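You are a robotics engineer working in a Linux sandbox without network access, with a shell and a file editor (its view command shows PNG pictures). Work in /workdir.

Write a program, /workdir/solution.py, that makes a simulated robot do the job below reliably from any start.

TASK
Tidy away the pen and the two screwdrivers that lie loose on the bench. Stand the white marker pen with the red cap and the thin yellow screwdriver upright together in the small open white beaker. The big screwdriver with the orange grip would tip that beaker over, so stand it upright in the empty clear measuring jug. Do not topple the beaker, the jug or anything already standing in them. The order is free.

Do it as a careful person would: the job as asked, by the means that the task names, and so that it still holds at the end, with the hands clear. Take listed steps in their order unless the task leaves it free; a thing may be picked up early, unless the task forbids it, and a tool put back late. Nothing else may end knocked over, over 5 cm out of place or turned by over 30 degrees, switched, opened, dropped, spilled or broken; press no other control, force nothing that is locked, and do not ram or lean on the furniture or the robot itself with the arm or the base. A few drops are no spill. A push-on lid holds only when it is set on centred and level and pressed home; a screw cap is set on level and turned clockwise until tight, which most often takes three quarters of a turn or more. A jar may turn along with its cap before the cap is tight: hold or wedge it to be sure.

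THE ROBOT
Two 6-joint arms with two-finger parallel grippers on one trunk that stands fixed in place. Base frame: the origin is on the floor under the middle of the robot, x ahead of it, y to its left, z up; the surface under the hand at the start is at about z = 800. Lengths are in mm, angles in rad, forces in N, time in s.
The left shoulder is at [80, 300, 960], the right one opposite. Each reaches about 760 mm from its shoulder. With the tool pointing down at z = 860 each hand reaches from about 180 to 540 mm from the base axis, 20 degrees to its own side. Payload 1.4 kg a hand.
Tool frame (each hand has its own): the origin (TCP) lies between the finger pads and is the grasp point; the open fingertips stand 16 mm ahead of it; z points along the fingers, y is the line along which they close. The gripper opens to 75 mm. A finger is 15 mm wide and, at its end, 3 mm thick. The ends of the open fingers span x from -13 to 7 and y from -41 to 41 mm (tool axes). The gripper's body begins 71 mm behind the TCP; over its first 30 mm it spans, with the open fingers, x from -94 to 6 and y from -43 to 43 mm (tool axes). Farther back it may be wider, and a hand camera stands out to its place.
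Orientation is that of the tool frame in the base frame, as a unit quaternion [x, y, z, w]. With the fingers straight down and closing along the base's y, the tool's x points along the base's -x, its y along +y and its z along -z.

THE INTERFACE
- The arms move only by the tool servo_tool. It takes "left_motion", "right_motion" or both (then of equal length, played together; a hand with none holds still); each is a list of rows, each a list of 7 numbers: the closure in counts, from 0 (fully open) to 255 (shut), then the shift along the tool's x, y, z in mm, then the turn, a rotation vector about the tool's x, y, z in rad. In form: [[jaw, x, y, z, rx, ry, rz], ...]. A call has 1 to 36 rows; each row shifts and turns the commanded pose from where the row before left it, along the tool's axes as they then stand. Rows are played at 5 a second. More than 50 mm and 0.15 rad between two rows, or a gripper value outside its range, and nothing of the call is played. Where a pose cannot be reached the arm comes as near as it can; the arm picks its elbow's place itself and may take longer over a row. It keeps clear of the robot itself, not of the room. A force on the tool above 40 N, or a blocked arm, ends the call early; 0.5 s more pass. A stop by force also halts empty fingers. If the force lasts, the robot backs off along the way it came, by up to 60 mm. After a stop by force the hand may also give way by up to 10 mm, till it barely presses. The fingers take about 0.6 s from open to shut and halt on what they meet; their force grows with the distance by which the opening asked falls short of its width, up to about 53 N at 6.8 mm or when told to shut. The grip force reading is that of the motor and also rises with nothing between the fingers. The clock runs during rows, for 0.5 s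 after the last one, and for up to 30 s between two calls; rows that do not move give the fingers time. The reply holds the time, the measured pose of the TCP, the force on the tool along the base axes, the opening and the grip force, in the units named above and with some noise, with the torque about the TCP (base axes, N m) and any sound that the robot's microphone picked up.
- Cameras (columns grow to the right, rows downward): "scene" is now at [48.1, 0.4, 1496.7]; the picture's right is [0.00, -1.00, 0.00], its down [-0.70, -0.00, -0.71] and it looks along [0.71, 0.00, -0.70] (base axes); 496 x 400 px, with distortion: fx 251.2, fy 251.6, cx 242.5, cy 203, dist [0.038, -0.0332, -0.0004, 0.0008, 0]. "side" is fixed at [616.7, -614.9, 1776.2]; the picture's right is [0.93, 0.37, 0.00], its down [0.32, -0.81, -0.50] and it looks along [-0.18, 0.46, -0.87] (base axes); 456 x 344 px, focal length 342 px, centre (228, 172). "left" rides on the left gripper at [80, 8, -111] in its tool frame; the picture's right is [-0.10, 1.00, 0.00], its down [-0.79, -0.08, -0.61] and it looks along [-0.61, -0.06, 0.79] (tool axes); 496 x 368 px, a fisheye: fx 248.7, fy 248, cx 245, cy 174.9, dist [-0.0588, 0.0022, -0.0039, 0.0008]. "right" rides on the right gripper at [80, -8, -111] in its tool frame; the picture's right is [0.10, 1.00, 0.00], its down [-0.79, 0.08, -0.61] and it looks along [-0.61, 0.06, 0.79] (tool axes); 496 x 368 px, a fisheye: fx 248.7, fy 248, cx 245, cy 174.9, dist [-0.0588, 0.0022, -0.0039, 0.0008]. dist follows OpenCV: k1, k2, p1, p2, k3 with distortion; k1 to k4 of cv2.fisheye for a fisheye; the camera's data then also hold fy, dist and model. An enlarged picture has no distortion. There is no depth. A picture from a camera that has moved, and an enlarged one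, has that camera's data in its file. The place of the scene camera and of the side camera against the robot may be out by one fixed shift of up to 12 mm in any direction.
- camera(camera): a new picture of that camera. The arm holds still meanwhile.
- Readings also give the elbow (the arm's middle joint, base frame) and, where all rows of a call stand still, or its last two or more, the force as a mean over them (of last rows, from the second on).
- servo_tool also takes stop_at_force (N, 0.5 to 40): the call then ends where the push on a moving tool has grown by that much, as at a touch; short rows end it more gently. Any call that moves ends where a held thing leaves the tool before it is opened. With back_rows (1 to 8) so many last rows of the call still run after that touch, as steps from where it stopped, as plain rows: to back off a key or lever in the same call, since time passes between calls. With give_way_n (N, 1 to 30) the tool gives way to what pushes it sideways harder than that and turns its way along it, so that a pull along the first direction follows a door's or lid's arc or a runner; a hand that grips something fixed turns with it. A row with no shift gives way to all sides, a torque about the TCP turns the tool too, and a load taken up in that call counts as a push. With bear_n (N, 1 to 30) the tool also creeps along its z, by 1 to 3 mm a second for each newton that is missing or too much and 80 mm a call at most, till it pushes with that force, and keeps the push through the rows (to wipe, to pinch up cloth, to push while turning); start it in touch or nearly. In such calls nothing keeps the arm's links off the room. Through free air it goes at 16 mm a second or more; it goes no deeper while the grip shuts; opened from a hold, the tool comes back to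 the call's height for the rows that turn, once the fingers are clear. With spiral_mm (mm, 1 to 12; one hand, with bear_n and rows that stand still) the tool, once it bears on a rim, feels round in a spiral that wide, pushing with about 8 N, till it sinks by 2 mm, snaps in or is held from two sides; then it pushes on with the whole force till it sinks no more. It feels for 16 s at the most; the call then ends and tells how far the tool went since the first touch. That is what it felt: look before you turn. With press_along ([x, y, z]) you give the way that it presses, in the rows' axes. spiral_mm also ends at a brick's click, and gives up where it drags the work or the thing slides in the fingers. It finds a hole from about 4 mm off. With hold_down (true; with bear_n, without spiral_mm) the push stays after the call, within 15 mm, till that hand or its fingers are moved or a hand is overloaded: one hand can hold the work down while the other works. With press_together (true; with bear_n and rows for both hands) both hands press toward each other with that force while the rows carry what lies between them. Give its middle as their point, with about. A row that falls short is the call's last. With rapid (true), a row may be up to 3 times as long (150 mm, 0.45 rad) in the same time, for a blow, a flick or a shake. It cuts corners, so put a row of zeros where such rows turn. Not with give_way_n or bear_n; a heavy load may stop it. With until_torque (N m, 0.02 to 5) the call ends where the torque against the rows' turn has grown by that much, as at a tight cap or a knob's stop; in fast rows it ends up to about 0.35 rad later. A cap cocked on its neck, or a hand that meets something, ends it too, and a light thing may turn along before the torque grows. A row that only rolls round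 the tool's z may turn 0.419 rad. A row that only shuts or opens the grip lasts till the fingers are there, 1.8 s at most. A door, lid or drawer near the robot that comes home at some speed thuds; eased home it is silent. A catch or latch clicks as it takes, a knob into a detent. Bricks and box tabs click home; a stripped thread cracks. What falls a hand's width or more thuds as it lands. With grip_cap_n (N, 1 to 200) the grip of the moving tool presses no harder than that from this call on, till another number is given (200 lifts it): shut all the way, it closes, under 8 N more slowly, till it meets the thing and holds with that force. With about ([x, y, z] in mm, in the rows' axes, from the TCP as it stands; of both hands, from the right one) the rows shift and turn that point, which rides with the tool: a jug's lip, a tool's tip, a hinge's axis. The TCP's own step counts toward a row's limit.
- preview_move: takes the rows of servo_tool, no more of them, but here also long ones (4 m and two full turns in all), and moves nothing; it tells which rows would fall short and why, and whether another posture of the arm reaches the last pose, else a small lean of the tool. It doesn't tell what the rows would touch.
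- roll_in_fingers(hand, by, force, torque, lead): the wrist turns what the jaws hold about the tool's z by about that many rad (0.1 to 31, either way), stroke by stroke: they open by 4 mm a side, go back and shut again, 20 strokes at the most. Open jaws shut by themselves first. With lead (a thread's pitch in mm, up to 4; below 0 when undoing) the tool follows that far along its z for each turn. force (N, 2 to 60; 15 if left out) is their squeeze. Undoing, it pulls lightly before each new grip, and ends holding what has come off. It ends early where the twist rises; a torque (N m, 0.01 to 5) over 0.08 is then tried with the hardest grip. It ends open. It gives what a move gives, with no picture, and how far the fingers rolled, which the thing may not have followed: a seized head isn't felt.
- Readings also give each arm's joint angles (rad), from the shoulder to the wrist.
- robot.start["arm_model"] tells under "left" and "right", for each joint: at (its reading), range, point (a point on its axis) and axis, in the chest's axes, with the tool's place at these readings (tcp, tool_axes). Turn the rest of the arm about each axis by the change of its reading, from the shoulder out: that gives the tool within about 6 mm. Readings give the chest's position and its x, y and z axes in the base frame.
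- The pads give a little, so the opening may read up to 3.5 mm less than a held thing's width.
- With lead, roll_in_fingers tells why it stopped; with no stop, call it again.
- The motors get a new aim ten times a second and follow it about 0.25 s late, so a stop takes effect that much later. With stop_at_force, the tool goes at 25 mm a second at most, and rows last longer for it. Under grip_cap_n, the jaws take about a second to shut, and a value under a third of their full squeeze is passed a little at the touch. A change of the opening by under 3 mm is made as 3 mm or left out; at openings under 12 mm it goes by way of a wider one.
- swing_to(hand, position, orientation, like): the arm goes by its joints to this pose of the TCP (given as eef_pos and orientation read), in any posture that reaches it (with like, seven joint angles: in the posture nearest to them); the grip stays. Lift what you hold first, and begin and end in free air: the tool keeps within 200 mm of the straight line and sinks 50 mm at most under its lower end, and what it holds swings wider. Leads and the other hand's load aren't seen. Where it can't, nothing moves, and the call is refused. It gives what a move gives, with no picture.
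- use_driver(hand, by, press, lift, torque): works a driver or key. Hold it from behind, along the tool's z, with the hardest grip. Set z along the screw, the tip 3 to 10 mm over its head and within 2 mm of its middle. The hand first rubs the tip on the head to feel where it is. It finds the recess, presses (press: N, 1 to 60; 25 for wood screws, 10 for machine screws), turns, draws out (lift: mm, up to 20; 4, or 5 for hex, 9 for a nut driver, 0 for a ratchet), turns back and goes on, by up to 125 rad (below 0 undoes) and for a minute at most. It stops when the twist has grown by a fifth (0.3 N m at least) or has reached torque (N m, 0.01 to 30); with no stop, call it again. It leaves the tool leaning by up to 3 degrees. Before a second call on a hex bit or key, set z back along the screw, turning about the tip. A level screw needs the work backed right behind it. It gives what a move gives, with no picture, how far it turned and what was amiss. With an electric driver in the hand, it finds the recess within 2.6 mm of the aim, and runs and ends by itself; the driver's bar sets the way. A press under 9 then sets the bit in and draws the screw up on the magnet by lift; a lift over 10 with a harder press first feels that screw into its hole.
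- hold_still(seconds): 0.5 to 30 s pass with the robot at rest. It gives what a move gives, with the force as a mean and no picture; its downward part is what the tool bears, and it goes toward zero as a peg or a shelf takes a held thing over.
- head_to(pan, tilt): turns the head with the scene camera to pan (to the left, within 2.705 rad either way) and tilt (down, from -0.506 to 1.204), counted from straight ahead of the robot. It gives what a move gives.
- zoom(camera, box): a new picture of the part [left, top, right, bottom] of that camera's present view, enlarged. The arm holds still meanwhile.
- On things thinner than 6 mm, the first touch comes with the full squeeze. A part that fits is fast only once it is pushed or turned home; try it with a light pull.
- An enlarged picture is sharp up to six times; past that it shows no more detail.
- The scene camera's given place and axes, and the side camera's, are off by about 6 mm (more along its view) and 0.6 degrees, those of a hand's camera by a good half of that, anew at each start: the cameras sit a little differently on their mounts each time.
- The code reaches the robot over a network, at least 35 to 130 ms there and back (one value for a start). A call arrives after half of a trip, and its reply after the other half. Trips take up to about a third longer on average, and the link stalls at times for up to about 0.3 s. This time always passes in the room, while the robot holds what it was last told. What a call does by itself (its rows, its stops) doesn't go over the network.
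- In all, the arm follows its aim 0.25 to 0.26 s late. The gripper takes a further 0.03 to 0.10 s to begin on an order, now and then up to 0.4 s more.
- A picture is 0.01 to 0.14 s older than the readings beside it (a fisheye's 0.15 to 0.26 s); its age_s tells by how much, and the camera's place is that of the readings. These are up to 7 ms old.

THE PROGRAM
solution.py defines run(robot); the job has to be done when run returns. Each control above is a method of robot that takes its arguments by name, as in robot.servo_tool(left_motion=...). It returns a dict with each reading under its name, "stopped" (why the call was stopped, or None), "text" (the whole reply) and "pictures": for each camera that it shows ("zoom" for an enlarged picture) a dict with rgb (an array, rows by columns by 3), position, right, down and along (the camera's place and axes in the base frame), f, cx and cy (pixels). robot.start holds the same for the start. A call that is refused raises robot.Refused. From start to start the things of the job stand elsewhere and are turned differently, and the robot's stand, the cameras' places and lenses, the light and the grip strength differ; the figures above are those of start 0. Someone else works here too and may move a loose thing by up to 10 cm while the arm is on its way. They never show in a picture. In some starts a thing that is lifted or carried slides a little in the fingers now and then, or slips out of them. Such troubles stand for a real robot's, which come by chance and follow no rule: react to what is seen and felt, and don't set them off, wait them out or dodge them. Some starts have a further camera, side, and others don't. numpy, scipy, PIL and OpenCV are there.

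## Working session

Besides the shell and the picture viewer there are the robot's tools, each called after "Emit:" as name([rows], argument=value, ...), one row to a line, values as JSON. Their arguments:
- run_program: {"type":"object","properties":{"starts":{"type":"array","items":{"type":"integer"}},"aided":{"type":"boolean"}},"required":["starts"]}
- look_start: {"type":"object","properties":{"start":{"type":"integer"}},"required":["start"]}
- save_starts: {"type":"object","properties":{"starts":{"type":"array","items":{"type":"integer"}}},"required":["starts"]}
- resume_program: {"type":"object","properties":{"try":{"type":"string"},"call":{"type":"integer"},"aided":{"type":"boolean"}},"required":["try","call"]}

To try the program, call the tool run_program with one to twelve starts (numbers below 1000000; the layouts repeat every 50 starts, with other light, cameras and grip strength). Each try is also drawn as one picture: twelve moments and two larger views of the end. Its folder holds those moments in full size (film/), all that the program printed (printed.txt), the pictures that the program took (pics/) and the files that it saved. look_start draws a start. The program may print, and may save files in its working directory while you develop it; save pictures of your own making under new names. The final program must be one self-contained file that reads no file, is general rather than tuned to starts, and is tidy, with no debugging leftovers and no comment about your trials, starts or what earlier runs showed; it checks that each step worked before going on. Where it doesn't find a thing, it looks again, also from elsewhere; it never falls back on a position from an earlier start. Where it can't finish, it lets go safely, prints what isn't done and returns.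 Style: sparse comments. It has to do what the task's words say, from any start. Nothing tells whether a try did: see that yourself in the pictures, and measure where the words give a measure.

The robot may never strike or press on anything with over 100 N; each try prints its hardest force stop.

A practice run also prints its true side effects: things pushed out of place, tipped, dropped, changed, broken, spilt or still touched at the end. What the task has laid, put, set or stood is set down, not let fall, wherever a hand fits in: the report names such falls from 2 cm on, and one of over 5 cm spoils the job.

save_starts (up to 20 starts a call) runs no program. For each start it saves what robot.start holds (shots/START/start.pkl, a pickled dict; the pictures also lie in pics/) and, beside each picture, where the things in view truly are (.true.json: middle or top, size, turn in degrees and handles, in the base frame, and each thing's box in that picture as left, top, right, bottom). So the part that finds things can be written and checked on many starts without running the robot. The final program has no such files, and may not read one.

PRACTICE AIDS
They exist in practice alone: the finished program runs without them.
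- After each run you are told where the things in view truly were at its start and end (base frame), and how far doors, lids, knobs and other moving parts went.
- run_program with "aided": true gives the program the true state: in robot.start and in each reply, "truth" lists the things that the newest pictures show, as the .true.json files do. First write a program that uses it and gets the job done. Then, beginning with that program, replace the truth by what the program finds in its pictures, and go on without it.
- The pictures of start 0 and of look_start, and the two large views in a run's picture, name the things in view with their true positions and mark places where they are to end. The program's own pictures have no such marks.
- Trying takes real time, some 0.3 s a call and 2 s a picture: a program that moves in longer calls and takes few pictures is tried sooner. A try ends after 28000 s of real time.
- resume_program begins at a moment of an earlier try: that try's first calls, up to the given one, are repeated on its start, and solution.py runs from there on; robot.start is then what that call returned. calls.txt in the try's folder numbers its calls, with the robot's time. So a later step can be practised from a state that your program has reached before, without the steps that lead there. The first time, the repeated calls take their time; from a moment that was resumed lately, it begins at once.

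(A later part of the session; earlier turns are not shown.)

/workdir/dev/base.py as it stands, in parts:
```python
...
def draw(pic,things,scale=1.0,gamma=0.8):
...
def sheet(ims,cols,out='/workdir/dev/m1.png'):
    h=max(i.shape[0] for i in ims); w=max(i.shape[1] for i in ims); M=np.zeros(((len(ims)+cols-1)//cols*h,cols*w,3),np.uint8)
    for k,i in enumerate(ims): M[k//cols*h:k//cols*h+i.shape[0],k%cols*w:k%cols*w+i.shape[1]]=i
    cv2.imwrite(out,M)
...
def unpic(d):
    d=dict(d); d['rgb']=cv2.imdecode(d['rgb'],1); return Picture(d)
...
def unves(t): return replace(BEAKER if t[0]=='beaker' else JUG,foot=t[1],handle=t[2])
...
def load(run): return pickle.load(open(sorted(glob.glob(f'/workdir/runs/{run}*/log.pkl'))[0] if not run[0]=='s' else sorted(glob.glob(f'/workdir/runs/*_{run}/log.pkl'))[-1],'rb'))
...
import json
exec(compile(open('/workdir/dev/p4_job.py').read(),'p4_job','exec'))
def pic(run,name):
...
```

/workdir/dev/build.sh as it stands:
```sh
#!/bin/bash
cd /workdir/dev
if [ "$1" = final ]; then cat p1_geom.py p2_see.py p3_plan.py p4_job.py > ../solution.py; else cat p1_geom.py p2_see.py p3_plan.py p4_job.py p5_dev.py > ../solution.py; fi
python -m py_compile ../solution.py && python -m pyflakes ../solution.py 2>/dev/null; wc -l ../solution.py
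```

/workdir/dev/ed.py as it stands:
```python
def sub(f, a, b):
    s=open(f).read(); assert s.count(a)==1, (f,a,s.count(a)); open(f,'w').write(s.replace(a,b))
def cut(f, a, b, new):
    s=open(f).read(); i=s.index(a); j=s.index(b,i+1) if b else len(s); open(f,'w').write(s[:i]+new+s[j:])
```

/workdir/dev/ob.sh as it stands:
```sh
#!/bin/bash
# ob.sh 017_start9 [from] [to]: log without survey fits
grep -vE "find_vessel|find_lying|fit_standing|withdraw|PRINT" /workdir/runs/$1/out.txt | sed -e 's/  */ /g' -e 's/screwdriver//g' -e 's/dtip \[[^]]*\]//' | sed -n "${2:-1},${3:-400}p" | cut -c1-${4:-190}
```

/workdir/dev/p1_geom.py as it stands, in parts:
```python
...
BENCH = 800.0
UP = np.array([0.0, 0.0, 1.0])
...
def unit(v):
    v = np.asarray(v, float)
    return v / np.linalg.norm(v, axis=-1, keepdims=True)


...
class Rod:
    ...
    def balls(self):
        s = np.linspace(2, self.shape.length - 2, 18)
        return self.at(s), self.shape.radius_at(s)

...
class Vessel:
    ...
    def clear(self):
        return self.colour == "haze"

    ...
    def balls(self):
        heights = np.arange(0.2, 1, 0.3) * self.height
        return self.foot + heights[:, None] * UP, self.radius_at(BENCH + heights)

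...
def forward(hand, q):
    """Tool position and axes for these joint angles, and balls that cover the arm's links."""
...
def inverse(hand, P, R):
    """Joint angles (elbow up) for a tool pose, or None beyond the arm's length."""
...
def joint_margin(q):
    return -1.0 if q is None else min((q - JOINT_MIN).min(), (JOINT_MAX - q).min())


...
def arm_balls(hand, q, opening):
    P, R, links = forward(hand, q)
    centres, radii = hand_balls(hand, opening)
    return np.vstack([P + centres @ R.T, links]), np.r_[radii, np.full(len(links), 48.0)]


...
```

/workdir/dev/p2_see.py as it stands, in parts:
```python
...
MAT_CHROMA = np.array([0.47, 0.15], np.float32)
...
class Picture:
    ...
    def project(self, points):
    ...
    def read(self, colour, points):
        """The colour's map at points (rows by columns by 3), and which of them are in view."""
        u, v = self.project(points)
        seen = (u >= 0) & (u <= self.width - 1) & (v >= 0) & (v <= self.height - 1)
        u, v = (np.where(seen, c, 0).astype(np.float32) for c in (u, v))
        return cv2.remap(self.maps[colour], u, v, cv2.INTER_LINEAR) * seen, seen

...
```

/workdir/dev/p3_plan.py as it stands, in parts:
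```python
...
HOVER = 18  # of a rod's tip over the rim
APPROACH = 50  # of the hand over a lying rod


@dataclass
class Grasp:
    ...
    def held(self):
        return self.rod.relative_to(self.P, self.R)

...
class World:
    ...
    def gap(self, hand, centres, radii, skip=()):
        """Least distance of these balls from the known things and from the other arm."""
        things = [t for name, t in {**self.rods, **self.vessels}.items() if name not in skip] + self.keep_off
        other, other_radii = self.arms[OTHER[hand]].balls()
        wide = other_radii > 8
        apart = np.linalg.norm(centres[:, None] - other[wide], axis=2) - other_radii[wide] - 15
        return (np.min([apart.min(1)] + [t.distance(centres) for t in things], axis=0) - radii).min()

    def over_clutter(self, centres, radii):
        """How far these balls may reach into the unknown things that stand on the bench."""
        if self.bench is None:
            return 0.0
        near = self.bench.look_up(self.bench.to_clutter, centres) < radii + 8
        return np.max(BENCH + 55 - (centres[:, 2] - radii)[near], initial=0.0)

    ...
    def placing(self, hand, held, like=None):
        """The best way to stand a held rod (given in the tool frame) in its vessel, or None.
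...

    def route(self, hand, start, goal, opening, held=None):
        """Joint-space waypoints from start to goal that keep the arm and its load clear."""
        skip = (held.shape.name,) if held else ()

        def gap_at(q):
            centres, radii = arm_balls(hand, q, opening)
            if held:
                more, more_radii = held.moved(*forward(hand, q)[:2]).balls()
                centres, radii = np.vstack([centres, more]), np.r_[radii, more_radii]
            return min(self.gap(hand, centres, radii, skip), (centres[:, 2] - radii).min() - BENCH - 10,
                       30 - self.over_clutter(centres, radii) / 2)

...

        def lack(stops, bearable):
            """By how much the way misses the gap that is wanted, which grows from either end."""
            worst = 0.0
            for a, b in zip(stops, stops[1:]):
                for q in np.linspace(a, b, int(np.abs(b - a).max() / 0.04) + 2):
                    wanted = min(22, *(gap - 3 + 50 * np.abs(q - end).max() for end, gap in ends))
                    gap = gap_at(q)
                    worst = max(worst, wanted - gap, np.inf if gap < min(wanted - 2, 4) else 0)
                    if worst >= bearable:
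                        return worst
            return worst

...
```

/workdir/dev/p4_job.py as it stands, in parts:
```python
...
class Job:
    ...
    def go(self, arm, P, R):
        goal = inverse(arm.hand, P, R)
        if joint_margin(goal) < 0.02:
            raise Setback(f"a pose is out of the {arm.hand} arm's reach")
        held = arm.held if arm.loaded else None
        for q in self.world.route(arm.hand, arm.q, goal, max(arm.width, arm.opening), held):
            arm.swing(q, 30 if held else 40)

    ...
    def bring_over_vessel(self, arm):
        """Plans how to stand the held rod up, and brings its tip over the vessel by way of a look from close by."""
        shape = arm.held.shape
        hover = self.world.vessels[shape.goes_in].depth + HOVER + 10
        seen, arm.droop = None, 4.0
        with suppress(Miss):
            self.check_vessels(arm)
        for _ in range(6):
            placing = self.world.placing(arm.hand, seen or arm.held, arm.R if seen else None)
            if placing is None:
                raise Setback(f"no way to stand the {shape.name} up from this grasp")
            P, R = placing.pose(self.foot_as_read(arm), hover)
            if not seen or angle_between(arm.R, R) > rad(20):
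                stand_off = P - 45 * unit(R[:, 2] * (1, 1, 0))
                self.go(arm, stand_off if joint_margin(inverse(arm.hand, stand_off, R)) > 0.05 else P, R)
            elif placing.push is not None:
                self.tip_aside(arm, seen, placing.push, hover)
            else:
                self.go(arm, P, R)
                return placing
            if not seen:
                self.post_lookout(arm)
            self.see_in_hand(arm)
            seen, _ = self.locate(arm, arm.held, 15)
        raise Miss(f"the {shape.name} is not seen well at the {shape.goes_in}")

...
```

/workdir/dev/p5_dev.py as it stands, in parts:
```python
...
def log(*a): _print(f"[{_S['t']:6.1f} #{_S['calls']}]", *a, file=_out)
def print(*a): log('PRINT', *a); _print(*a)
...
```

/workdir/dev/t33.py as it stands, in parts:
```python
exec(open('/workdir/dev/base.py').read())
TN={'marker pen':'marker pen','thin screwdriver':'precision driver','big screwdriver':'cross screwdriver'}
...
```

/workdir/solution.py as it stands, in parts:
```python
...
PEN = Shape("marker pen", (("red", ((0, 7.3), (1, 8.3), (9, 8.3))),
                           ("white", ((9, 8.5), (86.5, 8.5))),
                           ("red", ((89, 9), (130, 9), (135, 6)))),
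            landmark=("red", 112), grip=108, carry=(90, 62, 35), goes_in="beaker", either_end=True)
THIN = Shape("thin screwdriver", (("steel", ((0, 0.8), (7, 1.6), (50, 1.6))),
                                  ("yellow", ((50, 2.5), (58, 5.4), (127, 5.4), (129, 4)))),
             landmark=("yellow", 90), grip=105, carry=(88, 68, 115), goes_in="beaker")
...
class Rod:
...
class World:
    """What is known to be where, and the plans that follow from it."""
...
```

```bash
cd /workdir/dev; python - <<'E'
from ed import *
cut('p3_plan.py','    def route(self, hand, start, goal, opening, held=None):','        def lack(stops, bearable):','''    def clearance(self, hand, q, opening, held):
        """The room round an arm and its load, allowing for sag and for the doubt about the load's far end."""
        centres, radii = arm_balls(hand, q, opening)
        if held:
            more, more_radii = held.balls()
            P, R, _ = forward(hand, q)
            centres = np.vstack([centres, P + more @ R.T])
            radii = np.r_[radii, more_radii + 0.07 * np.linalg.norm(more, axis=1)]
        centres = centres - SAG * UP
        return min(self.gap(hand, centres, radii, (held.shape.name,) if held else ()),
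                   (centres[:, 2] - radii).min() - BENCH, 30 - self.over_clutter(centres, radii) / 2)

    def stand_off(self, hand, P, R, held):
        """A place near P with room to spare, for as long as the held rod hasn't been measured against its vessel."""
        def merit(place):
            q = inverse(hand, place, R)
            if joint_margin(q) < 0.05:
                return -np.inf
            return self.clearance(hand, q, 2 * held.shape.radius, held) + 0.1 * np.linalg.norm(place - P)

        return max((P + up * UP - back * unit(R[:, 2] * (1, 1, 0)) for back in (0, 25, 45) for up in (0, 15, 30)),
                   key=merit)

    def route(self, hand, start, goal, opening, held=None):
        """Joint-space waypoints from start to goal that keep the arm and its load clear."""
        ends = [(q, self.clearance(hand, q, opening, held)) for q in (start, goal)]

''')
sub('p3_plan.py','gap = gap_at(q)\n','gap = self.clearance(hand, q, opening, held)\n')
sub('p3_plan.py','APPROACH = 50  # of the hand over a lying rod\n','APPROACH = 50  # of the hand over a lying rod\nSAG = 10  # of a moving hand below its command\n')
cut('p4_job.py','                stand_off = P - 45','            elif placing.push','''                self.go(arm, self.world.stand_off(arm.hand, P, R, arm.held), R)
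''')
E
sed -n '/def route/,$p' p3_plan.py | head -20; sed -n '/def bring_over_vessel/,/def steer/p' p4_job.py
```

```text
    def route(self, hand, start, goal, opening, held=None):
        """Joint-space waypoints from start to goal that keep the arm and its load clear."""
        ends = [(q, self.clearance(hand, q, opening, held)) for q in (start, goal)]

        def lack(stops, bearable):
            """By how much the way misses the gap that is wanted, which grows from either end."""
            worst = 0.0
            for a, b in zip(stops, stops[1:]):
                for q in np.linspace(a, b, int(np.abs(b - a).max() / 0.04) + 2):
                    wanted = min(22, *(gap - 3 + 50 * np.abs(q - end).max() for end, gap in ends))
                    gap = self.clearance(hand, q, opening, held)
                    worst = max(worst, wanted - gap, np.inf if gap < min(wanted - 2, 4) else 0)
                    if worst >= bearable:
                        return worst
            return worst

        def detours():
            yield []
            for by in (0.12, 0.25, 0.4, 0.6, 0.85):
                a, b = (q + by * np.array([0, -0.6, -0.4, 0.3, 0, 0]) for q in (start, goal))
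    def bring_over_vessel(self, arm):
        """Plans how to stand the held rod up, and brings its tip over the vessel by way of a look from close by."""
        shape = arm.held.shape
        hover = self.world.vessels[shape.goes_in].depth + HOVER + 10
        seen, arm.droop = None, 4.0
        with suppress(Miss):
            self.check_vessels(arm)
        for _ in range(6):
            placing = self.world.placing(arm.hand, seen or arm.held, arm.R if seen else None)
            if placing is None:
                raise Setback(f"no way to stand the {shape.name} up from this grasp")
            P, R = placing.pose(self.foot_as_read(arm), hover)
            if not seen or angle_between(arm.R, R) > rad(20):
                self.go(arm, self.world.stand_off(arm.hand, P, R, arm.held), R)
            elif placing.push is not None:
                self.tip_aside(arm, seen, placing.push, hover)
            else:
                self.go(arm, P, R)
                return placing
            if not seen:
                self.post_lookout(arm)
            self.see_in_hand(arm)
            seen, _ = self.locate(arm, arm.held, 15)
        raise Miss(f"the {shape.name} is not seen well at the {shape.goes_in}")

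    def steer(self, arm, placing, height):
```

```bash
cd /workdir/dev; ./build.sh; cat >> ../solution.py <<'E'
_st = World.stands
def _stands(self, shape):
    if shape.name != PEN.name: return _st(self, shape)
    v = self.vessels['beaker']
    return [(0.0, Rod(shape, v.foot + v.floor * UP, unit([0.005, 0, 1])), UP)]
World.stands = _stands
SHAPES = (PEN, THIN)
E
```

```text
1721 ../solution.py
```

Emit:
run_program(starts=[136,103,112,114,118,128], aided=true)

```text
start 136: the program ran to its end; ended at 403 s after 360 calls; force stops 0; side effects: none; picture: runs/026_start136/film.png
truly, at the start (base frame, mm): marker pen middle [588.0, 250.0, 809.0], turned 98.0 degrees; concentrate beaker middle [586.0, 15.0, 834.0], turned 168.0 degrees; precision driver middle [478.0, 205.0, 805.0], turned -47.0 degrees; cross screwdriver middle [547.0, -494.0, 815.0], turned -62.0 degrees; measuring jug middle [501.0, -123.0, 872.0], turned -160.0 degrees; probe lead middle [672.0, -245.0, 815.0]; meter probe middle [672.0, -388.0, 805.0], turned -90.0 degrees; servo motor middle [695.0, 335.0, 813.0], turned -55.0 degrees; meter probe middle [702.0, -388.0, 805.0], turned -90.0 degrees; multimeter dial middle [727.0, -250.0, 839.0], turned to 0.0 degrees (shut 0.0, open 120.0); vice screw middle [720.0, 401.0, 822.0], turned to 0.0 degrees (shut 0.0, open 1800.0); multimeter middle [739.0, -250.0, 820.0], turned -90.0 degrees; probe lead middle [743.0, -349.0, 809.0]; vice jaw middle [720.0, 443.0, 826.0], slid to 0.0 (shut 0.0, open 30.0); board vice middle [720.0, 470.0, 820.0], turned -90.0 degrees; relay middle [765.0, 335.0, 809.0], turned -80.0 degrees
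truly, at the end (base frame, mm): marker pen middle [572.0, 12.0, 870.0], turned 173.0 degrees; concentrate beaker middle [586.0, 15.0, 834.0], turned 168.0 degrees; precision driver middle [598.0, 17.0, 863.0], turned 162.0 degrees; cross screwdriver middle [547.0, -494.0, 815.0], turned -62.0 degrees; measuring jug middle [501.0, -123.0, 872.0], turned -160.0 degrees; screen cloth middle [527.0, 803.0, 801.0], its own corners [[411.0, 912.0, 801.0], [417.0, 694.0, 802.0], [637.0, 699.0, 801.0], [631.0, 917.0, 801.0]], 100% lying open
truly, parts that move: multimeter dial turns from 0 (shut) to 120 (open) degrees: 0 at the start, 0 to 0 on the way, 0 at the end; vice screw turns from 0 (shut) to 1800 (open) degrees: 0 at the start, 0 to 0 on the way, 0 at the end; vice jaw slides from 0 (shut) to 30 (open) mm: 0 at the start, 0 to 0 on the way, 0 at the end; left robot wheel turns from 0 (shut) to 360 (open) degrees: -0 at the start, -0 to -0 on the way, -0 at the end; robot power switch slides from 0 (shut) to 8 (open) mm: -0 at the start, -0 to -0 on the way, -0 at the end
Setback: the marker pen is not where it was.
Setback: the left arm was held up: stopped in row 25 (left hand): the held thing left the tool; the commanded pose is now the measured one.
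Done: the pen and the thin screwdriver stand in the beaker, the big screwdriver in the jug.

start 103: the program ran to its end; ended at 1647 s after 1881 calls; force stops 0; side effects: none; picture: runs/026_start103/film.png
truly, at the start (base frame, mm): marker pen middle [561.0, 363.0, 809.0], turned -72.0 degrees; concentrate beaker middle [577.0, 124.0, 834.0], turned 73.0 degrees; precision driver middle [453.0, 423.0, 805.0], turned -165.0 degrees; cross screwdriver middle [463.0, -315.0, 815.0], turned 115.0 degrees; measuring jug middle [514.0, -81.0, 872.0], turned -83.0 degrees; meter probe middle [672.0, -288.0, 805.0], turned -90.0 degrees; meter probe middle [702.0, -288.0, 805.0], turned -90.0 degrees; probe lead middle [672.0, -145.0, 815.0]; lithium cell middle [730.0, -380.0, 812.0], turned -90.0 degrees; probe lead middle [743.0, -249.0, 809.0]; lithium cell middle [730.0, -414.0, 812.0], turned -90.0 degrees; cell tray middle [730.0, -415.0, 805.0], turned -90.0 degrees; multimeter dial middle [727.0, -150.0, 839.0], turned to 0.0 degrees (shut 0.0, open 120.0); lithium cell middle [730.0, -448.0, 812.0], turned -90.0 degrees; multimeter middle [739.0, -150.0, 820.0], turned -90.0 degrees; board brush middle [720.0, -515.0, 817.0], turned -10.0 degrees
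truly, at the end (base frame, mm): marker pen middle [566.0, 117.0, 871.0], turned -149.0 degrees; concentrate beaker middle [577.0, 124.0, 834.0], turned 73.0 degrees; precision driver middle [470.0, 455.0, 805.0], turned 100.0 degrees; cross screwdriver middle [463.0, -315.0, 815.0], turned 115.0 degrees; measuring jug middle [514.0, -81.0, 872.0], turned -83.0 degrees
truly, parts that move: multimeter dial turns from 0 (shut) to 120 (open) degrees: 0 at the start, 0 to 0 on the way, 0 at the end; left robot wheel turns from 0 (shut) to 360 (open) degrees: -0 at the start, -0 to -0 on the way, -0 at the end; vice screw turns from 0 (shut) to 1800 (open) degrees: 0 at the start, 0 to 0 on the way, 0 at the end; vice jaw slides from 0 (shut) to 30 (open) mm: 0 at the start, 0 to 0 on the way, 0 at the end; robot power switch slides from 0 (shut) to 8 (open) mm: -0 at the start, -0 to -0 on the way, -0 at the end
Setback: the marker pen is not seen well at the beaker.
Setback: the marker pen is not where it was.
Setback: the thin screwdriver is not seen well at the beaker.
Setback: the thin screwdriver doesn't come to rest over the beaker.
Setback: the thin screwdriver is not seen well at the beaker.
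Setback: the thin screwdriver is not seen well at the beaker.
Setback: the thin screwdriver is not seen well at the beaker.
Setback: the thin screwdriver is not seen well at the beaker.
Not done: the thin screwdriver is not seen standing in the beaker.

start 112: the program ran to its end; ended at 264 s after 231 calls; force stops 0; side effects: none; picture: runs/026_start112/film.png
truly, at the start (base frame, mm): marker pen middle [612.0, 263.0, 809.0], turned 75.0 degrees; concentrate beaker middle [534.0, 55.0, 834.0], turned -164.0 degrees; precision driver middle [471.0, 263.0, 805.0], turned -21.0 degrees; cross screwdriver middle [492.0, -377.0, 815.0], turned 57.0 degrees; measuring jug middle [524.0, -112.0, 872.0], turned 63.0 degrees; meter probe middle [672.0, -338.0, 805.0], turned -90.0 degrees; probe lead middle [672.0, -195.0, 815.0]; meter probe middle [702.0, -338.0, 805.0], turned -90.0 degrees; servo motor middle [695.0, 385.0, 813.0], turned -55.0 degrees; multimeter dial middle [727.0, -200.0, 839.0], turned to 0.0 degrees (shut 0.0, open 120.0); probe lead middle [743.0, -299.0, 809.0]; vice screw middle [720.0, 451.0, 822.0], turned to 0.0 degrees (shut 0.0, open 1800.0); multimeter middle [739.0, -200.0, 820.0], turned -90.0 degrees; lithium cell middle [730.0, -430.0, 812.0], turned -90.0 degrees; lithium cell middle [730.0, -464.0, 812.0], turned -90.0 degrees; vice jaw middle [720.0, 493.0, 826.0], slid to 0.0 (shut 0.0, open 30.0)
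truly, at the end (base frame, mm): marker pen middle [537.0, 42.0, 872.0], turned 67.0 degrees; concentrate beaker middle [537.0, 53.0, 834.0], turned -164.0 degrees; precision driver middle [547.0, 60.0, 863.0], turned -168.0 degrees; cross screwdriver middle [492.0, -377.0, 815.0], turned 57.0 degrees; measuring jug middle [524.0, -112.0, 872.0], turned 63.0 degrees
truly, parts that move: multimeter dial turns from 0 (shut) to 120 (open) degrees: 0 at the start, 0 to 0 on the way, 0 at the end; vice screw turns from 0 (shut) to 1800 (open) degrees: 0 at the start, 0 to 0 on the way, 0 at the end; vice jaw slides from 0 (shut) to 30 (open) mm: 0 at the start, 0 to 0 on the way, 0 at the end; left robot wheel turns from 0 (shut) to 360 (open) degrees: -0 at the start, -0 to -0 on the way, -0 at the end; robot power switch slides from 0 (shut) to 8 (open) mm: -0 at the start, -0 to -0 on the way, -0 at the end
Done: the pen and the thin screwdriver stand in the beaker, the big screwdriver in the jug.

start 114: the program ran to its end; ended at 296 s after 282 calls; force stops 0; side effects: none; picture: runs/026_start114/film.png
truly, at the start (base frame, mm): marker pen middle [461.0, 254.0, 809.0], turned -57.0 degrees; concentrate beaker middle [569.0, 20.0, 834.0], turned 152.0 degrees; precision driver middle [384.0, 91.0, 805.0], turned 122.0 degrees; cross screwdriver middle [394.0, -344.0, 815.0], turned 110.0 degrees; measuring jug middle [468.0, -136.0, 872.0], turned -170.0 degrees; probe lead middle [622.0, -245.0, 815.0]; meter probe middle [622.0, -388.0, 805.0], turned -90.0 degrees; servo motor middle [645.0, 335.0, 813.0], turned -55.0 degrees; meter probe middle [652.0, -388.0, 805.0], turned -90.0 degrees; multimeter dial middle [677.0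, -250.0, 839.0], turned to 0.0 degrees (shut 0.0, open 120.0); vice screw middle [670.0, 401.0, 822.0], turned to 0.0 degrees (shut 0.0, open 1800.0); multimeter middle [689.0, -250.0, 820.0], turned -90.0 degrees; probe lead middle [693.0, -349.0, 809.0]; vice jaw middle [670.0, 443.0, 826.0], slid to 0.0 (shut 0.0, open 30.0); relay middle [715.0, 335.0, 809.0], turned -80.0 degrees; board vice middle [670.0, 470.0, 820.0], turned -90.0 degrees
truly, at the end (base frame, mm): marker pen middle [567.0, 10.0, 872.0], turned -89.0 degrees; concentrate beaker middle [569.0, 20.0, 834.0], turned 152.0 degrees; precision driver middle [557.0, 22.0, 863.0], turned 10.0 degrees; cross screwdriver middle [394.0, -344.0, 815.0], turned 110.0 degrees; measuring jug middle [468.0, -136.0, 872.0], turned -170.0 degrees; screen cloth middle [477.0, 803.0, 801.0], its own corners [[361.0, 912.0, 801.0], [367.0, 694.0, 802.0], [587.0, 699.0, 801.0], [581.0, 917.0, 801.0]], 100% lying open
truly, parts that move: multimeter dial turns from 0 (shut) to 120 (open) degrees: 0 at the start, 0 to 0 on the way, 0 at the end; vice screw turns from 0 (shut) to 1800 (open) degrees: 0 at the start, 0 to 0 on the way, 0 at the end; vice jaw slides from 0 (shut) to 30 (open) mm: 0 at the start, 0 to 0 on the way, 0 at the end; test motor disc turns from 0 (shut) to 360 (open) degrees: -0 at the start, -0 to -0 on the way, -0 at the end; left robot wheel turns from 0 (shut) to 360 (open) degrees: -0 at the start, -0 to -0 on the way, -0 at the end; robot power switch slides from 0 (shut) to 8 (open) mm: -0 at the start, -0 to -0 on the way, -0 at the end
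Done: the pen and the thin screwdriver stand in the beaker, the big screwdriver in the jug.

start 118: the program ran to its end; ended at 1151 s after 1540 calls; force stops 0; side effects: none; picture: runs/026_start118/film.png
truly, at the start (base frame, mm): marker pen middle [485.0, 276.0, 809.0], turned 135.0 degrees; concentrate beaker middle [365.0, 74.0, 834.0], turned -148.0 degrees; precision driver middle [388.0, 262.0, 805.0], turned 99.0 degrees; cross screwdriver middle [374.0, -370.0, 815.0], turned 158.0 degrees; measuring jug middle [430.0, -198.0, 872.0], turned -146.0 degrees; meter probe middle [572.0, -338.0, 805.0], turned -90.0 degrees; meter probe middle [602.0, -338.0, 805.0], turned -90.0 degrees; probe lead middle [572.0, -195.0, 815.0]; probe lead middle [643.0, -299.0, 809.0]; multimeter dial middle [627.0, -200.0, 839.0], turned to 0.0 degrees (shut 0.0, open 120.0); multimeter middle [639.0, -200.0, 820.0], turned -90.0 degrees; lithium cell middle [630.0, -430.0, 812.0], turned -90.0 degrees; lithium cell middle [630.0, -464.0, 812.0], turned -90.0 degrees; cell tray middle [630.0, -465.0, 805.0], turned -90.0 degrees; servo motor middle [595.0, 385.0, 813.0], turned -55.0 degrees; test motor disc middle [730.0, -335.0, 846.0], turned to -0.0 degrees (shut 0.0, open 360.0)
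truly, at the end (base frame, mm): marker pen middle [482.0, 277.0, 809.0], turned 132.0 degrees; concentrate beaker middle [365.0, 74.0, 834.0], turned -148.0 degrees; precision driver middle [388.0, 262.0, 805.0], turned 99.0 degrees; cross screwdriver middle [374.0, -370.0, 815.0], turned 158.0 degrees; measuring jug middle [430.0, -198.0, 872.0], turned -146.0 degrees; screen cloth middle [427.0, 853.0, 801.0], its own corners [[311.0, 962.0, 801.0], [317.0, 744.0, 802.0], [537.0, 749.0, 801.0], [531.0, 967.0, 801.0]], 100% lying open
truly, parts that move: multimeter dial turns from 0 (shut) to 120 (open) degrees: 0 at the start, 0 to 0 on the way, 0 at the end; test motor disc turns from 0 (shut) to 360 (open) degrees: -0 at the start, -0 to -0 on the way, -0 at the end; vice jaw slides from 0 (shut) to 30 (open) mm: 0 at the start, 0 to 0 on the way, 0 at the end; vice screw turns from 0 (shut) to 1800 (open) degrees: 0 at the start, 0 to 0 on the way, 0 at the end; left robot wheel turns from 0 (shut) to 360 (open) degrees: -0 at the start, -0 to -0 on the way, -0 at the end; robot power switch slides from 0 (shut) to 8 (open) mm: -0 at the start, -0 to -0 on the way, -0 at the end
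Setback: the marker pen is not seen well at the beaker.
Setback: the marker pen is not seen well at the beaker.
Setback: the marker pen is not seen well at the beaker.
Setback: the marker pen is not seen well at the beaker.
Setback: the marker pen is not seen well at the beaker.
Setback: the marker pen is not seen well at the beaker.
Not done: the marker pen is not seen standing in the beaker.
Not done: the thin screwdriver is not seen standing in the beaker.

start 128: the program ran to its end; ended at 243 s after 225 calls; force stops 0; side effects: none; picture: runs/026_start128/film.png
truly, at the start (base frame, mm): marker pen middle [474.0, 253.0, 809.0], turned 2.0 degrees; concentrate beaker middle [532.0, 119.0, 834.0], turned 172.0 degrees; precision driver middle [338.0, 251.0, 805.0], turned -138.0 degrees; cross screwdriver middle [403.0, -379.0, 815.0], turned -158.0 degrees; measuring jug middle [421.0, -96.0, 872.0], turned -53.0 degrees; meter probe middle [572.0, -338.0, 805.0], turned -90.0 degrees; probe lead middle [572.0, -195.0, 815.0]; meter probe middle [602.0, -338.0, 805.0], turned -90.0 degrees; servo motor middle [595.0, 385.0, 813.0], turned -55.0 degrees; multimeter dial middle [627.0, -200.0, 839.0], turned to 0.0 degrees (shut 0.0, open 120.0); probe lead middle [643.0, -299.0, 809.0]; multimeter middle [639.0, -200.0, 820.0], turned -90.0 degrees; lithium cell middle [630.0, -430.0, 812.0], turned -90.0 degrees; vice screw middle [620.0, 451.0, 822.0], turned to 0.0 degrees (shut 0.0, open 1800.0); relay middle [665.0, 385.0, 809.0], turned -80.0 degrees; lithium cell middle [630.0, -464.0, 812.0], turned -90.0 degrees
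truly, at the end (base frame, mm): marker pen middle [539.0, 105.0, 872.0], turned -74.0 degrees; concentrate beaker middle [536.0, 116.0, 834.0], turned 172.0 degrees; precision driver middle [546.0, 121.0, 863.0], turned -174.0 degrees; cross screwdriver middle [403.0, -379.0, 815.0], turned -158.0 degrees; measuring jug middle [421.0, -96.0, 872.0], turned -53.0 degrees; screen cloth middle [427.0, 853.0, 801.0], its own corners [[311.0, 962.0, 801.0], [317.0, 744.0, 802.0], [537.0, 749.0, 801.0], [531.0, 967.0, 801.0]], 100% lying open; vice jaw middle [620.0, 493.0, 826.0], slid to 0.0 (shut 0.0, open 30.0)
truly, parts that move: multimeter dial turns from 0 (shut) to 120 (open) degrees: 0 at the start, 0 to 0 on the way, 0 at the end; vice screw turns from 0 (shut) to 1800 (open) degrees: 0 at the start, 0 to 0 on the way, 0 at the end; test motor disc turns from 0 (shut) to 360 (open) degrees: -0 at the start, -0 to -0 on the way, -0 at the end; left robot wheel turns from 0 (shut) to 360 (open) degrees: -0 at the start, -0 to -0 on the way, -0 at the end; vice jaw slides from 0 (shut) to 30 (open) mm: 0 at the start, 0 to 0 on the way, 0 at the end; robot power switch slides from 0 (shut) to 8 (open) mm: -0 at the start, -0 to -0 on the way, -0 at the end
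Done: the pen and the thin screwdriver stand in the beaker, the big screwdriver in the jug.
```

```bash
cd /workdir/dev; ./ob.sh 026_start118 14 40 200; echo; grep -E "tip_aside|bring_over|SETBACK" /workdir/runs/026_start{136,112,114,128}/out.txt | cut -c23-200; N=$(./ob.sh 026_start103 1 2900 | grep -n "pick pinch" | sed -n 4p | cut -d: -f1); ./ob.sh 026_start103 $N $((N+36)) 200
```

```text
[ 58.8 #61] check_vessel jug q 0.00 d [-5.3 5.3 0. ] at [ 430.2 -215.5 800. ] err [-11.4 -25.3] #15
[ 77.5 #69] aim_camera beaker q 0.62 turn [-0.3 3.3 -0.3] range 12.9 #16
[ 78.5 #71] see_in_hand marker pen q 0.49 d [0.2 0. 0.2] ang 0.3 err [-5.8 6.3 6.2] #17
[ 78.5 #72] check_vessel beaker q 0.26 d [ 4.8 12.1 0. ] at [367.6 75.7 800. ] err [2.6 1.7] #18
[ 81.3 #78] aim_camera beaker q 0.63 turn [-0.3 3.5 -0.5] range 13.8 #19
[ 82.4 #80] see_in_hand marker pen q 0.44 d [0.1 0. 1. ] ang 0.4 err [-5.4 6.8 7.5] #20
[ 82.4 #81] check_vessel beaker q 0.25 d [ 4.6 11.9 0. ] at [367.4 75.5 800. ] err [2.4 1.5] #21
[ 85.2 #87] aim_camera beaker q 0.63 turn [-0.3 3.4 -0.4] range 13.4 #22
[ 86.2 #89] see_in_hand marker pen q 0.44 d [-0.4 -0. 0. ] ang 0.2 err [-6.5 5.5 7.5] #23
[ 86.2 #90] check_vessel beaker q 0.26 d [ 4.7 12.1 0. ] at [367.5 75.7 800. ] err [2.5 1.7] #24
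[ 89.1 #96] aim_camera beaker q 0.63 turn [-0.3 3.5 -0.6] range 13.3 #25
[ 90.1 #98] see_in_hand marker pen q 0.43 d [0.3 0. 0.1] ang 0.2 err [-6. 6. 7.5] #26
[ 90.1 #99] check_vessel beaker q 0.26 d [ 4.6 12. 0. ] at [367.4 75.5 800. ] err [2.4 1.5] #27
[ 92.9 #105] aim_camera beaker q 0.63 turn [-0.4 3.8 -0.7] range 13.3 #28
[ 93.9 #107] see_in_hand marker pen q 0.44 d [-0.4 -0. -0.3] ang 0.1 err [-6.6 5.6 7.3] #29
[ 93.9 #108] check_vessel beaker q 0.25 d [ 4.6 11.9 0. ] at [367.4 75.5 800. ] err [2.4 1.5] #30
[ 96.7 #114] aim_camera beaker q 0.62 turn [-0.3 3.6 -0.6] range 12.4 #31
[ 97.7 #116] see_in_hand marker pen q 0.41 d [0.2 0. 0.1] ang 0.5 err [-6.8 5.6 7.3] #32
[ 97.7 #117] check_vessel beaker q 0.26 d [ 4.8 12. 0. ] at [367.5 75.6 800. ] err [2.5 1.6] #33
[ 97.7 #118] bring_over_vessel SETBACK the marker pen is not seen well at the beaker
[ 97.7 #119] check_vessel beaker q 0.24 d [ 4.5 12.2 0. ] at [367.3 75.8 800. ] err [2.3 1.8] #34
[ 97.7 #121] check_vessel jug q 0.00 d [-5.3 5.2 0. ] at [ 430.2 -215.7 800. ] err [-11.4 -25.5] #35
[ 102.4 #127] aim_camera beaker q 0.63 turn [-0.3 3.4 -0.4] range 13.3 #36
[ 103.4 #129] see_in_hand marker pen q 0.50 d [-0. 0. -1.1] ang 0.5 err [-8.4 2.1 8.7] #37
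[ 103.4 #130] check_vessel beaker q 0.24 d [ 5.1 11.9 0. ] at [367.8 75.5 800. ] err [2.8 1.5] #38
[ 106.2 #136] aim_camera beaker q 0.63 turn [-0.3 3.5 -0.6] range 11.6 #39
[ 107.2 #138] see_in_hand marker pen q 0.41 d [-0.2 -0.1 1. ] ang 0.1 err [-8. 2.5 9.8] #40

t136/out.txt:[  23.8 #19] come_over SETBACK the marker pen is not where it was
t136/out.txt:[  80.8 #68] bring_over_vessel pinch 116.5 droop 2.2 cost 1.67 spot [0. 0. 3.] axis [0.0, 0.0, 1.0] way [0.0, 0.0, 1.0] z [0.09, -0.97, -0.23] shift [-26.9   8.7   0
t136/out.txt:[ 215.0 #173] bring_over_vessel SETBACK the left arm was held up: stopped in row 25 (left hand): the held thing left the tool; the commanded pose is now the measured
t136/out.txt:[ 215.0 #173] stand SETBACK the left arm was held up: stopped in row 25 (left hand): the held thing left the tool; the commanded pose is now the measured one
t136/out.txt:[ 342.4 #274] tip_aside  (0.0s)
t136/out.txt:[ 349.5 #286] bring_over_vessel pinch 104.2 droop 3.3 cost 2.79 spot [ 0. 14.  3.] axis [0.0, -0.0, 1.0] way [-0.08, -0.07, 1.0] z [0.28, -0.87, -0.41] shift [-28.6 
t112/out.txt:[  67.3 #61] bring_over_vessel pinch 107.5 droop 3.5 cost 1.66 spot [0. 0. 3.] axis [0.0, 0.0, 1.0] way [0.0, 0.0, 1.0] z [0.48, -0.84, -0.26] shift [-20.6  -9.8   0
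t112/out.txt:[ 222.9 #182] tip_aside  (0.0s)
t112/out.txt:[ 225.7 #188] bring_over_vessel pinch 107.7 droop 1.3 cost 2.04 spot [-12.1   7.    3. ] axis [0.18, 0.1, 0.98] way [0.08, -0.05, 1.0] z [0.37, -0.82, -0.44] shift [
t114/out.txt:[  60.5 #55] bring_over_vessel pinch 105.7 droop -5.9 cost 2.11 spot [0. 0. 3.] axis [0.0, 0.0, 1.0] way [0.0, 0.0, 1.0] z [0.3, -0.93, -0.21] shift [-27.4 -11.1   0
t114/out.txt:[ 220.0 #175] tip_aside  (0.0s)
t114/out.txt:[ 236.9 #196] tip_aside  (0.0s)
t114/out.txt:[ 239.6 #202] bring_over_vessel pinch 104.8 droop -6.7 cost 1.53 spot [ 0. 14.  3.] axis [0.0, -0.0, 1.0] way [-0.06, -0.11, 1.0] z [0.44, -0.77, -0.46] shift [-27.7
t128/out.txt:[ 110.0 #97] bring_over_vessel pinch 111.4 droop 19.4 cost 2.15 spot [0. 0. 3.] axis [0.0, 0.0, 1.0] way [0.0, 0.0, 1.0] z [0.31, -0.91, -0.28] shift [-10.6  -3.4   
t128/out.txt:[ 203.8 #175] tip_aside  (0.0s)
t128/out.txt:[ 210.5 #187] bring_over_vessel pinch 106.5 droop 20.9 cost 1.94 spot [-12.1   7.    3. ] axis [0.18, 0.1, 0.98] way [0.12, -0.0, 1.0] z [0.44, -0.85, -0.29] shift [
[ 347.7 #393] pick pinch 108.8 at [ 0. -0.2 8.9] axis [-0.9, 0.01, -0.43] w 16.8 (0.2s)
[ 347.7 #394] check_vessel jug q 0.76 d [-0.1 0.1 0. ] at [516. -72.9 800. ] err [ 3.7 -5.8] #137
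[ 368.9 #403] aim_camera beaker q 0.67 turn [ 1. -1.9 2. ] range 2.8 #138
[ 370.0 #405] see_in_hand marker pen q 0.46 d [ 0.6 0.6 -0.3] ang 0.8 err [2.4 1.2 9.7] #139
[ 370.0 #406] check_vessel beaker q 0.52 d [ 0.3 -0.1 0. ] at [581.4 118.1 800. ] err [ 4.4 -5.9] #140
[ 370.0 #408] aim_camera beaker q 0.56 turn [ 1.2 -1.9 1.9] range 3.5 #141
[ 370.0 #408] locate marker pen q 0.54 d [ 5.4 -2.5 -7. ] ang 6.8 relerr [-0.6 1.7 -0.9] tip [-35.5 22.6 125.1] ax [0.1, 0.08] views 2 #142
[ 372.7 #409] bring_over_vessel pinch 109.1 droop 11.0 cost 2.79 spot [0. 0. 3.] axis [0.0, 0.0, 1.0] way [0.0, 0.0, 1.0] z [0.46, -0.78, -0.41] shift [0.3 2.8 0. ] (0.8s)
[ 372.7 #410] check_vessel beaker q 0.53 d [-0.2 0.2 0. ] at [575.8 120.8 800. ] err [-1.2 -3.2] #143
[ 372.7 #412] aim_camera beaker q 0.59 turn [ 1.5 -1.9 1.2] range 1.6 #144
[ 372.7 #412] locate marker pen q 0.54 d [-0.3 0.9 1.1] ang 0.5 relerr [-0.1 -0.6 -1.1] tip [-1. 2.4 99.4] ax [-0.0, 0.0] views 2 #145
[ 374.2 #414] check_vessel beaker q 0.43 d [ 0.3 -0.1 0. ] at [576.5 119.8 800. ] err [-0.5 -4.2] #146
[ 374.2 #416] aim_camera beaker q 0.58 turn [ 1.6 -1.8 1.3] range 2.8 #147
[ 374.2 #416] locate marker pen q 0.57 d [-0.3 1. 0.9] ang 0.3 relerr [-0.1 0.3 -0.5] tip [-0.8 0.3 88. ] ax [0.01, 0.0] views 2 #148
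[ 374.2 #416] steer 83 views 2 droop 9.0 (0.5s)
[ 378.8 #420] descend height 35.0 off [-0.3 0.1 35. ] lag [-0.2 -1.7 -7.4] (0.0s)
[ 378.8 #421] check_vessel beaker q 0.46 d [-0.3 -0.4 0. ] at [576.4 118.5 800. ] err [-0.6 -5.5] #149
[ 378.8 #423] aim_camera beaker q 0.56 turn [ 1.6 -1.8 1.5] range 2.2 #150
[ 378.8 #423] locate marker pen q 0.66 d [-1.6 -1.1 -0.9] ang 0.0 relerr [-1.2 -0.6 -1.5] tip [-1.4 -0.6 37. ] ax [0.0, -0.0] views 2 #151
[ 378.8 #423] steer 36 views 2 droop 10.0 (0.2s)
[ 381.3 #425] descend height 6.2 off [-0.4 -1.1 6.2] lag [-0.5 -0.2 -6.9] (0.0s)
[ 381.3 #426] check_vessel beaker q 0.47 d [ 0.5 -0.1 0. ] at [578.6 119.5 800. ] err [ 1.6 -4.5] #152
[ 381.3 #428] aim_camera beaker q 0.53 turn [ 1.1 -1.9 1.6] range 1.4 #153
[ 381.3 #428] locate marker pen q 0.63 d [ 0.7 -0.4 0.5] ang 0.0 relerr [-0.7 -1.5 -0.7] tip [ 0.2 -1.6 9.8] ax [0.0, 0.0] views 2 #154
[ 381.3 #428] steer 7 views 2 droop 9.4 (0.2s)
[ 383.4 #430] descend height -0.1 off [-0.2 -0.8 -0.1] lag [-0.2 0.8 -7.1] (0.0s)
[ 383.4 #431] check_vessel beaker q 0.42 d [-0.3 0.4 0. ] at [577.6 120.3 800. ] err [ 0.6 -3.7] #155
[ 383.4 #433] aim_camera beaker q 0.54 turn [ 1.4 -1.8 1.4] range 1.5 #156
[ 383.4 #433] locate marker pen q 0.64 d [-0.6 -0.8 -0.1] ang 0.0 relerr [-1.1 -1. -1.6] tip [-0.2 -2.1 2.9] ax [0.0, 0.0] views 2 #157
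[ 383.4 #433] lower_in (1.1s)
[ 385.5 #434] set_opening 45 -> width 45.8 (0.0s)
[ 385.5 #434] stand (2.0s)
[ 406.0 #444] survey left ['thin '] shift [8.2 3.7 0. ] (1.2s)
[ 406.0 #444] choose_grasp thin  left turned=False slant 0 cost 0.00 later 5.75 lay [479.2 424.3 816. ] (10.8s)
[ 424.2 #448] see_below thin  q 0.88 d [-1.6 10.2 0.5] ang 5.2 err [1.7 6.5 0.9] #165
[ 424.2 #448] see_below thin  q 0.87 d [-2.3 10.1 1.4] ang 5.1 err [0.9 6.4 1.8] #166
[ 427.1 #452] see_below thin  q 0.90 d [-0. 2.9 -1.4] ang 0.0 err [ 1.7 9.5 -0.4] #167
```

```bash
cd /workdir/dev; grep -E "check_vessel beaker|choose_grasp|SETBACK|tip_aside" /workdir/runs/026_start103/out.txt | sed -e 's/  */ /g' | cut -c1-120 | awk 'NR<6 || (NR>32 && NR<62)'; python - <<'E'
exec(open('/workdir/dev/base.py').read())
ims=[]
for run,idx in (('026_start118',[18]),('026_start103',None)):
    L=load(run)
    if idx is None:
        idx=[i for i,e in enumerate(L) if e['tag']=='check_vessel' and e['vessel'][0]=='beaker' and e['q']<0.35]; idx=[idx[0],idx[len(idx)//2],idx[-1]]
    for i in idx:
        e=L[i]; im=draw(unpic(e['pic']),[unves(e['vessel'])],0.65); cv2.putText(im,f"{run} {i} {e['q']:.2f}",(4,14),0,0.45,(0,255,255),1); ims.append(im)
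sheet(ims,4)
E
```

```text
[ 13.4 #14] choose_grasp marker pen left turned=False slant 12 cost 0.51 later 1.51 lay None (0.3s)
[ 31.9 #27] check_vessel beaker q 0.98 d [-0.4 0. 0. ] at [586.1 127.2 800. ] err [9.1 3.2] #11
[ 45.3 #44] check_vessel beaker q 0.98 d [ 0.2 -0.2 0. ] at [586.3 126.9 800. ] err [9.3 2.9] #15
[ 64.7 #55] check_vessel beaker q 0.32 d [0.2 1.1 0. ] at [586.5 128. 800. ] err [9.5 4. ] #19
[ 68.9 #64] check_vessel beaker q 0.33 d [-0.4 1.4 0. ] at [585.9 128.3 800. ] err [8.9 4.3] #22
[ 304.0 #357] come_over SETBACK the marker pen is not where it was
[ 315.7 #366] choose_grasp marker pen left turned=False slant 26 cost 0.04 later 2.21 lay None (0.3s)
[ 370.0 #406] check_vessel beaker q 0.52 d [ 0.3 -0.1 0. ] at [581.4 118.1 800. ] err [ 4.4 -5.9] #140
[ 372.7 #410] check_vessel beaker q 0.53 d [-0.2 0.2 0. ] at [575.8 120.8 800. ] err [-1.2 -3.2] #143
[ 374.2 #414] check_vessel beaker q 0.43 d [ 0.3 -0.1 0. ] at [576.5 119.8 800. ] err [-0.5 -4.2] #146
[ 378.8 #421] check_vessel beaker q 0.46 d [-0.3 -0.4 0. ] at [576.4 118.5 800. ] err [-0.6 -5.5] #149
[ 381.3 #426] check_vessel beaker q 0.47 d [ 0.5 -0.1 0. ] at [578.6 119.5 800. ] err [ 1.6 -4.5] #152
[ 383.4 #431] check_vessel beaker q 0.42 d [-0.3 0.4 0. ] at [577.6 120.3 800. ] err [ 0.6 -3.7] #155
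[ 406.0 #444] choose_grasp thin screwdriver left turned=False slant 0 cost 0.00 later 5.75 lay [479.2 424.3 816. ] (10.8
[ 428.2 #454] check_vessel beaker q 0.88 d [-0.3 -0.3 0. ] at [582.3 133.4 800. ] err [5.3 9.4] #169
[ 467.5 #489] choose_grasp thin screwdriver left turned=False slant 19 cost 0.00 later 6.19 lay None (12.4s)
[ 494.9 #499] check_vessel beaker q 0.89 d [ 0.2 -0.1 0. ] at [584.9 127.1 800. ] err [7.9 3.1] #185
[ 508.1 #515] check_vessel beaker q 0.89 d [0. 0. 0.] at [584.9 127.1 800. ] err [7.9 3.1] #189
[ 529.2 #527] check_vessel beaker q 0.20 d [-0.8 1.4 0. ] at [584.1 128.5 800. ] err [7.1 4.5] #193
[ 533.6 #536] check_vessel beaker q 0.21 d [-0.9 0.6 0. ] at [584. 127.8 800. ] err [7. 3.8] #196
[ 538.0 #545] check_vessel beaker q 0.22 d [0.3 0.9 0. ] at [585.2 128. 800. ] err [8.2 4. ] #199
[ 542.6 #554] check_vessel beaker q 0.21 d [0.5 1.1 0. ] at [585.4 128.3 800. ] err [8.4 4.3] #202
[ 547.0 #563] check_vessel beaker q 0.22 d [0.3 1.1 0. ] at [585.2 128.2 800. ] err [8.2 4.2] #205
[ 551.4 #572] check_vessel beaker q 0.23 d [-0. 1.2 0. ] at [584.9 128.3 800. ] err [7.9 4.3] #208
[ 551.4 #573] bring_over_vessel SETBACK the thin screwdriver is not seen well at the beaker
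[ 551.4 #574] check_vessel beaker q 0.23 d [0.1 0.9 0. ] at [585.1 128.1 800. ] err [8.1 4.1] #209
[ 558.1 #585] check_vessel beaker q 0.23 d [0.2 1.1 0. ] at [585.1 128.3 800. ] err [8.1 4.3] #213
[ 562.5 #594] check_vessel beaker q 0.22 d [0.2 1.1 0. ] at [585.2 128.3 800. ] err [8.2 4.3] #216
[ 566.9 #603] check_vessel beaker q 0.23 d [-0.2 0.9 0. ] at [584.8 128. 800. ] err [7.8 4. ] #219
[ 571.2 #612] check_vessel beaker q 0.23 d [-0.2 0.8 0. ] at [584.7 127.9 800. ] err [7.7 3.9] #222
[ 575.6 #621] check_vessel beaker q 0.24 d [0.1 1. 0. ] at [585. 128.1 800. ] err [8. 4.1] #225
[ 580.7 #630] check_vessel beaker q 0.23 d [-0.3 0.9 0. ] at [584.7 128. 800. ] err [7.7 4. ] #228
[ 580.7 #631] bring_over_vessel SETBACK the thin screwdriver is not seen well at the beaker
[ 580.7 #632] check_vessel beaker q 0.23 d [-0.2 0.7 0. ] at [584.8 127.8 800. ] err [7.8 3.8] #229
```

View /workdir/dev/m1.png

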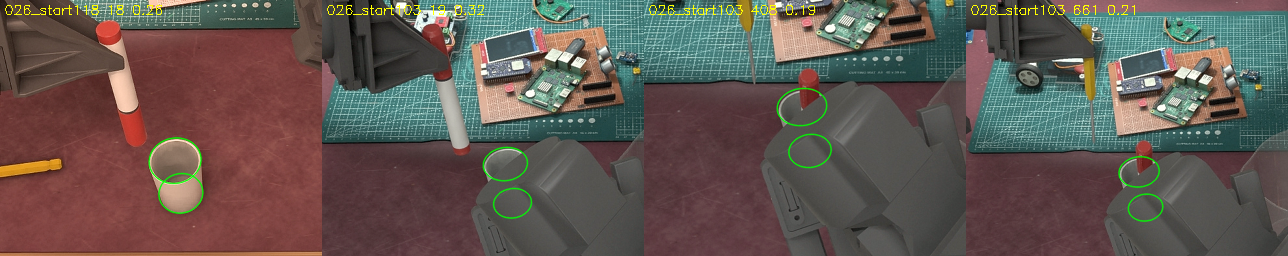

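```bash
cd /workdir/dev; grep -E "find_vessel|check_vessel|find_lying" /workdir/runs/026_start118/out.txt | sed -e 's/  */ /g' | cut -c1-130 | head -12; python - <<'E'
exec(open('/workdir/dev/base.py').read())
L=load('026_start118'); ims=[]
for i in (0,14,15,18):
    e=L[i]; p=unpic(e['pic'])
    light=np.log(cv2.GaussianBlur(p.data['rgb'].astype(np.float32),(0,0),.8)+6); ch=light[...,[0,2]]-light[...,[1]]; val=light.mean(2)
    mat=(np.abs(ch-MAT_CHROMA).max(2)<0.17)&(val>3)
    v=unves(e['vessel']) if 'vessel' in e else None
    u,w=p.project(v.foot+v.height*0.3*UP-20*np.array([1,0,0])) if v else (0,0)
    print(i,e['tag'],'mat share',mat.mean().round(2),'med',np.median(ch[mat],axis=0).round(2).tolist(),'all',np.median(ch.reshape(-1,2),axis=0).round(2).tolist(),'vessel',ch[int(w),int(u)].round(2).tolist())
    ims+=[draw(p,[],0.6,1.0)]
sheet(ims,4)
E
```

```text
[ 14.5 #11] find_lying marker pen q 0.57 d [0.2 1.3 0. ] ang 0.9 err [-0.9 -7.2 0. ] #0
[ 14.5 #11] find_lying marker pen q 0.26 d [0.6 2.5 0. ] ang 0.2 err [-63.9 56.5 0. ] #1
[ 17.6 #16] find_vessel beaker q 0.41 d [-2.4 -2.1 0. ] at [322.6 788.2 800. ] err [-42.4 714.2] #2
[ 26.4 #28] find_lying thin screwdriver q 0.94 d [0.3 0.5 0. ] ang 1.0 err [1.5 1.7 5.6] #3
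[ 26.4 #28] find_lying thin screwdriver q 0.75 d [-0.2 0.1 0. ] ang 0.4 err [ 7.7 -49.2 5.6] #4
[ 30.9 #32] find_vessel beaker q 0.82 d [ 0.7 -0.2 0. ] at [363.4 58.4 800. ] err [ -1.6 -15.6] #5
[ 30.9 #33] find_vessel jug q 0.65 d [ 2.3 -1.7 0. ] at [ 436.2 -226. 800. ] err [ -5.4 -35.8] #6
[ 47.0 #42] check_vessel beaker q 0.26 d [ 4.8 12. 0. ] at [367.6 75.6 800. ] err [2.6 1.6] #10
[ 47.0 #44] check_vessel jug q 0.00 d [-5.3 5.2 0. ] at [ 430.2 -215.7 800. ] err [-11.4 -25.5] #11
[ 58.8 #59] check_vessel beaker q 0.25 d [ 4.4 11.9 0. ] at [367.2 75.4 800. ] err [2.2 1.4] #14
[ 58.8 #61] check_vessel jug q 0.00 d [-5.3 5.3 0. ] at [ 430.2 -215.5 800. ] err [-11.4 -25.3] #15
[ 78.5 #72] check_vessel beaker q 0.26 d [ 4.8 12.1 0. ] at [367.6 75.7 800. ] err [2.6 1.7] #18
0 find_lying mat share 0.0 med [0.5699999928474426, 0.14000000059604645] all [0.7200000286102295, -0.05000000074505806] vessel [0.6100000143051147, -0.14000000059604645]
14 check_vessel mat share 0.0 med [nan, nan] all [0.7200000286102295, -0.05000000074505806] vessel [0.25, -0.1599999964237213]
15 check_vessel mat share 0.0 med [0.5400000214576721, 0.23000000417232513] all [0.7200000286102295, -0.07000000029802322] vessel [0.44999998807907104, -0.15000000596046448]
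18 check_vessel mat share 0.0 med [nan, nan] all [0.7099999785423279, -0.05999999865889549] vessel [0.25, -0.17000000178813934]
numpy/_core/fromnumeric.py:3860: RuntimeWarning: Mean of empty slice.
  return _methods._mean(a, axis=axis, dtype=dtype,
numpy/_core/_methods.py:136: RuntimeWarning: invalid value encountered in divide
  ret = um.true_divide(
```

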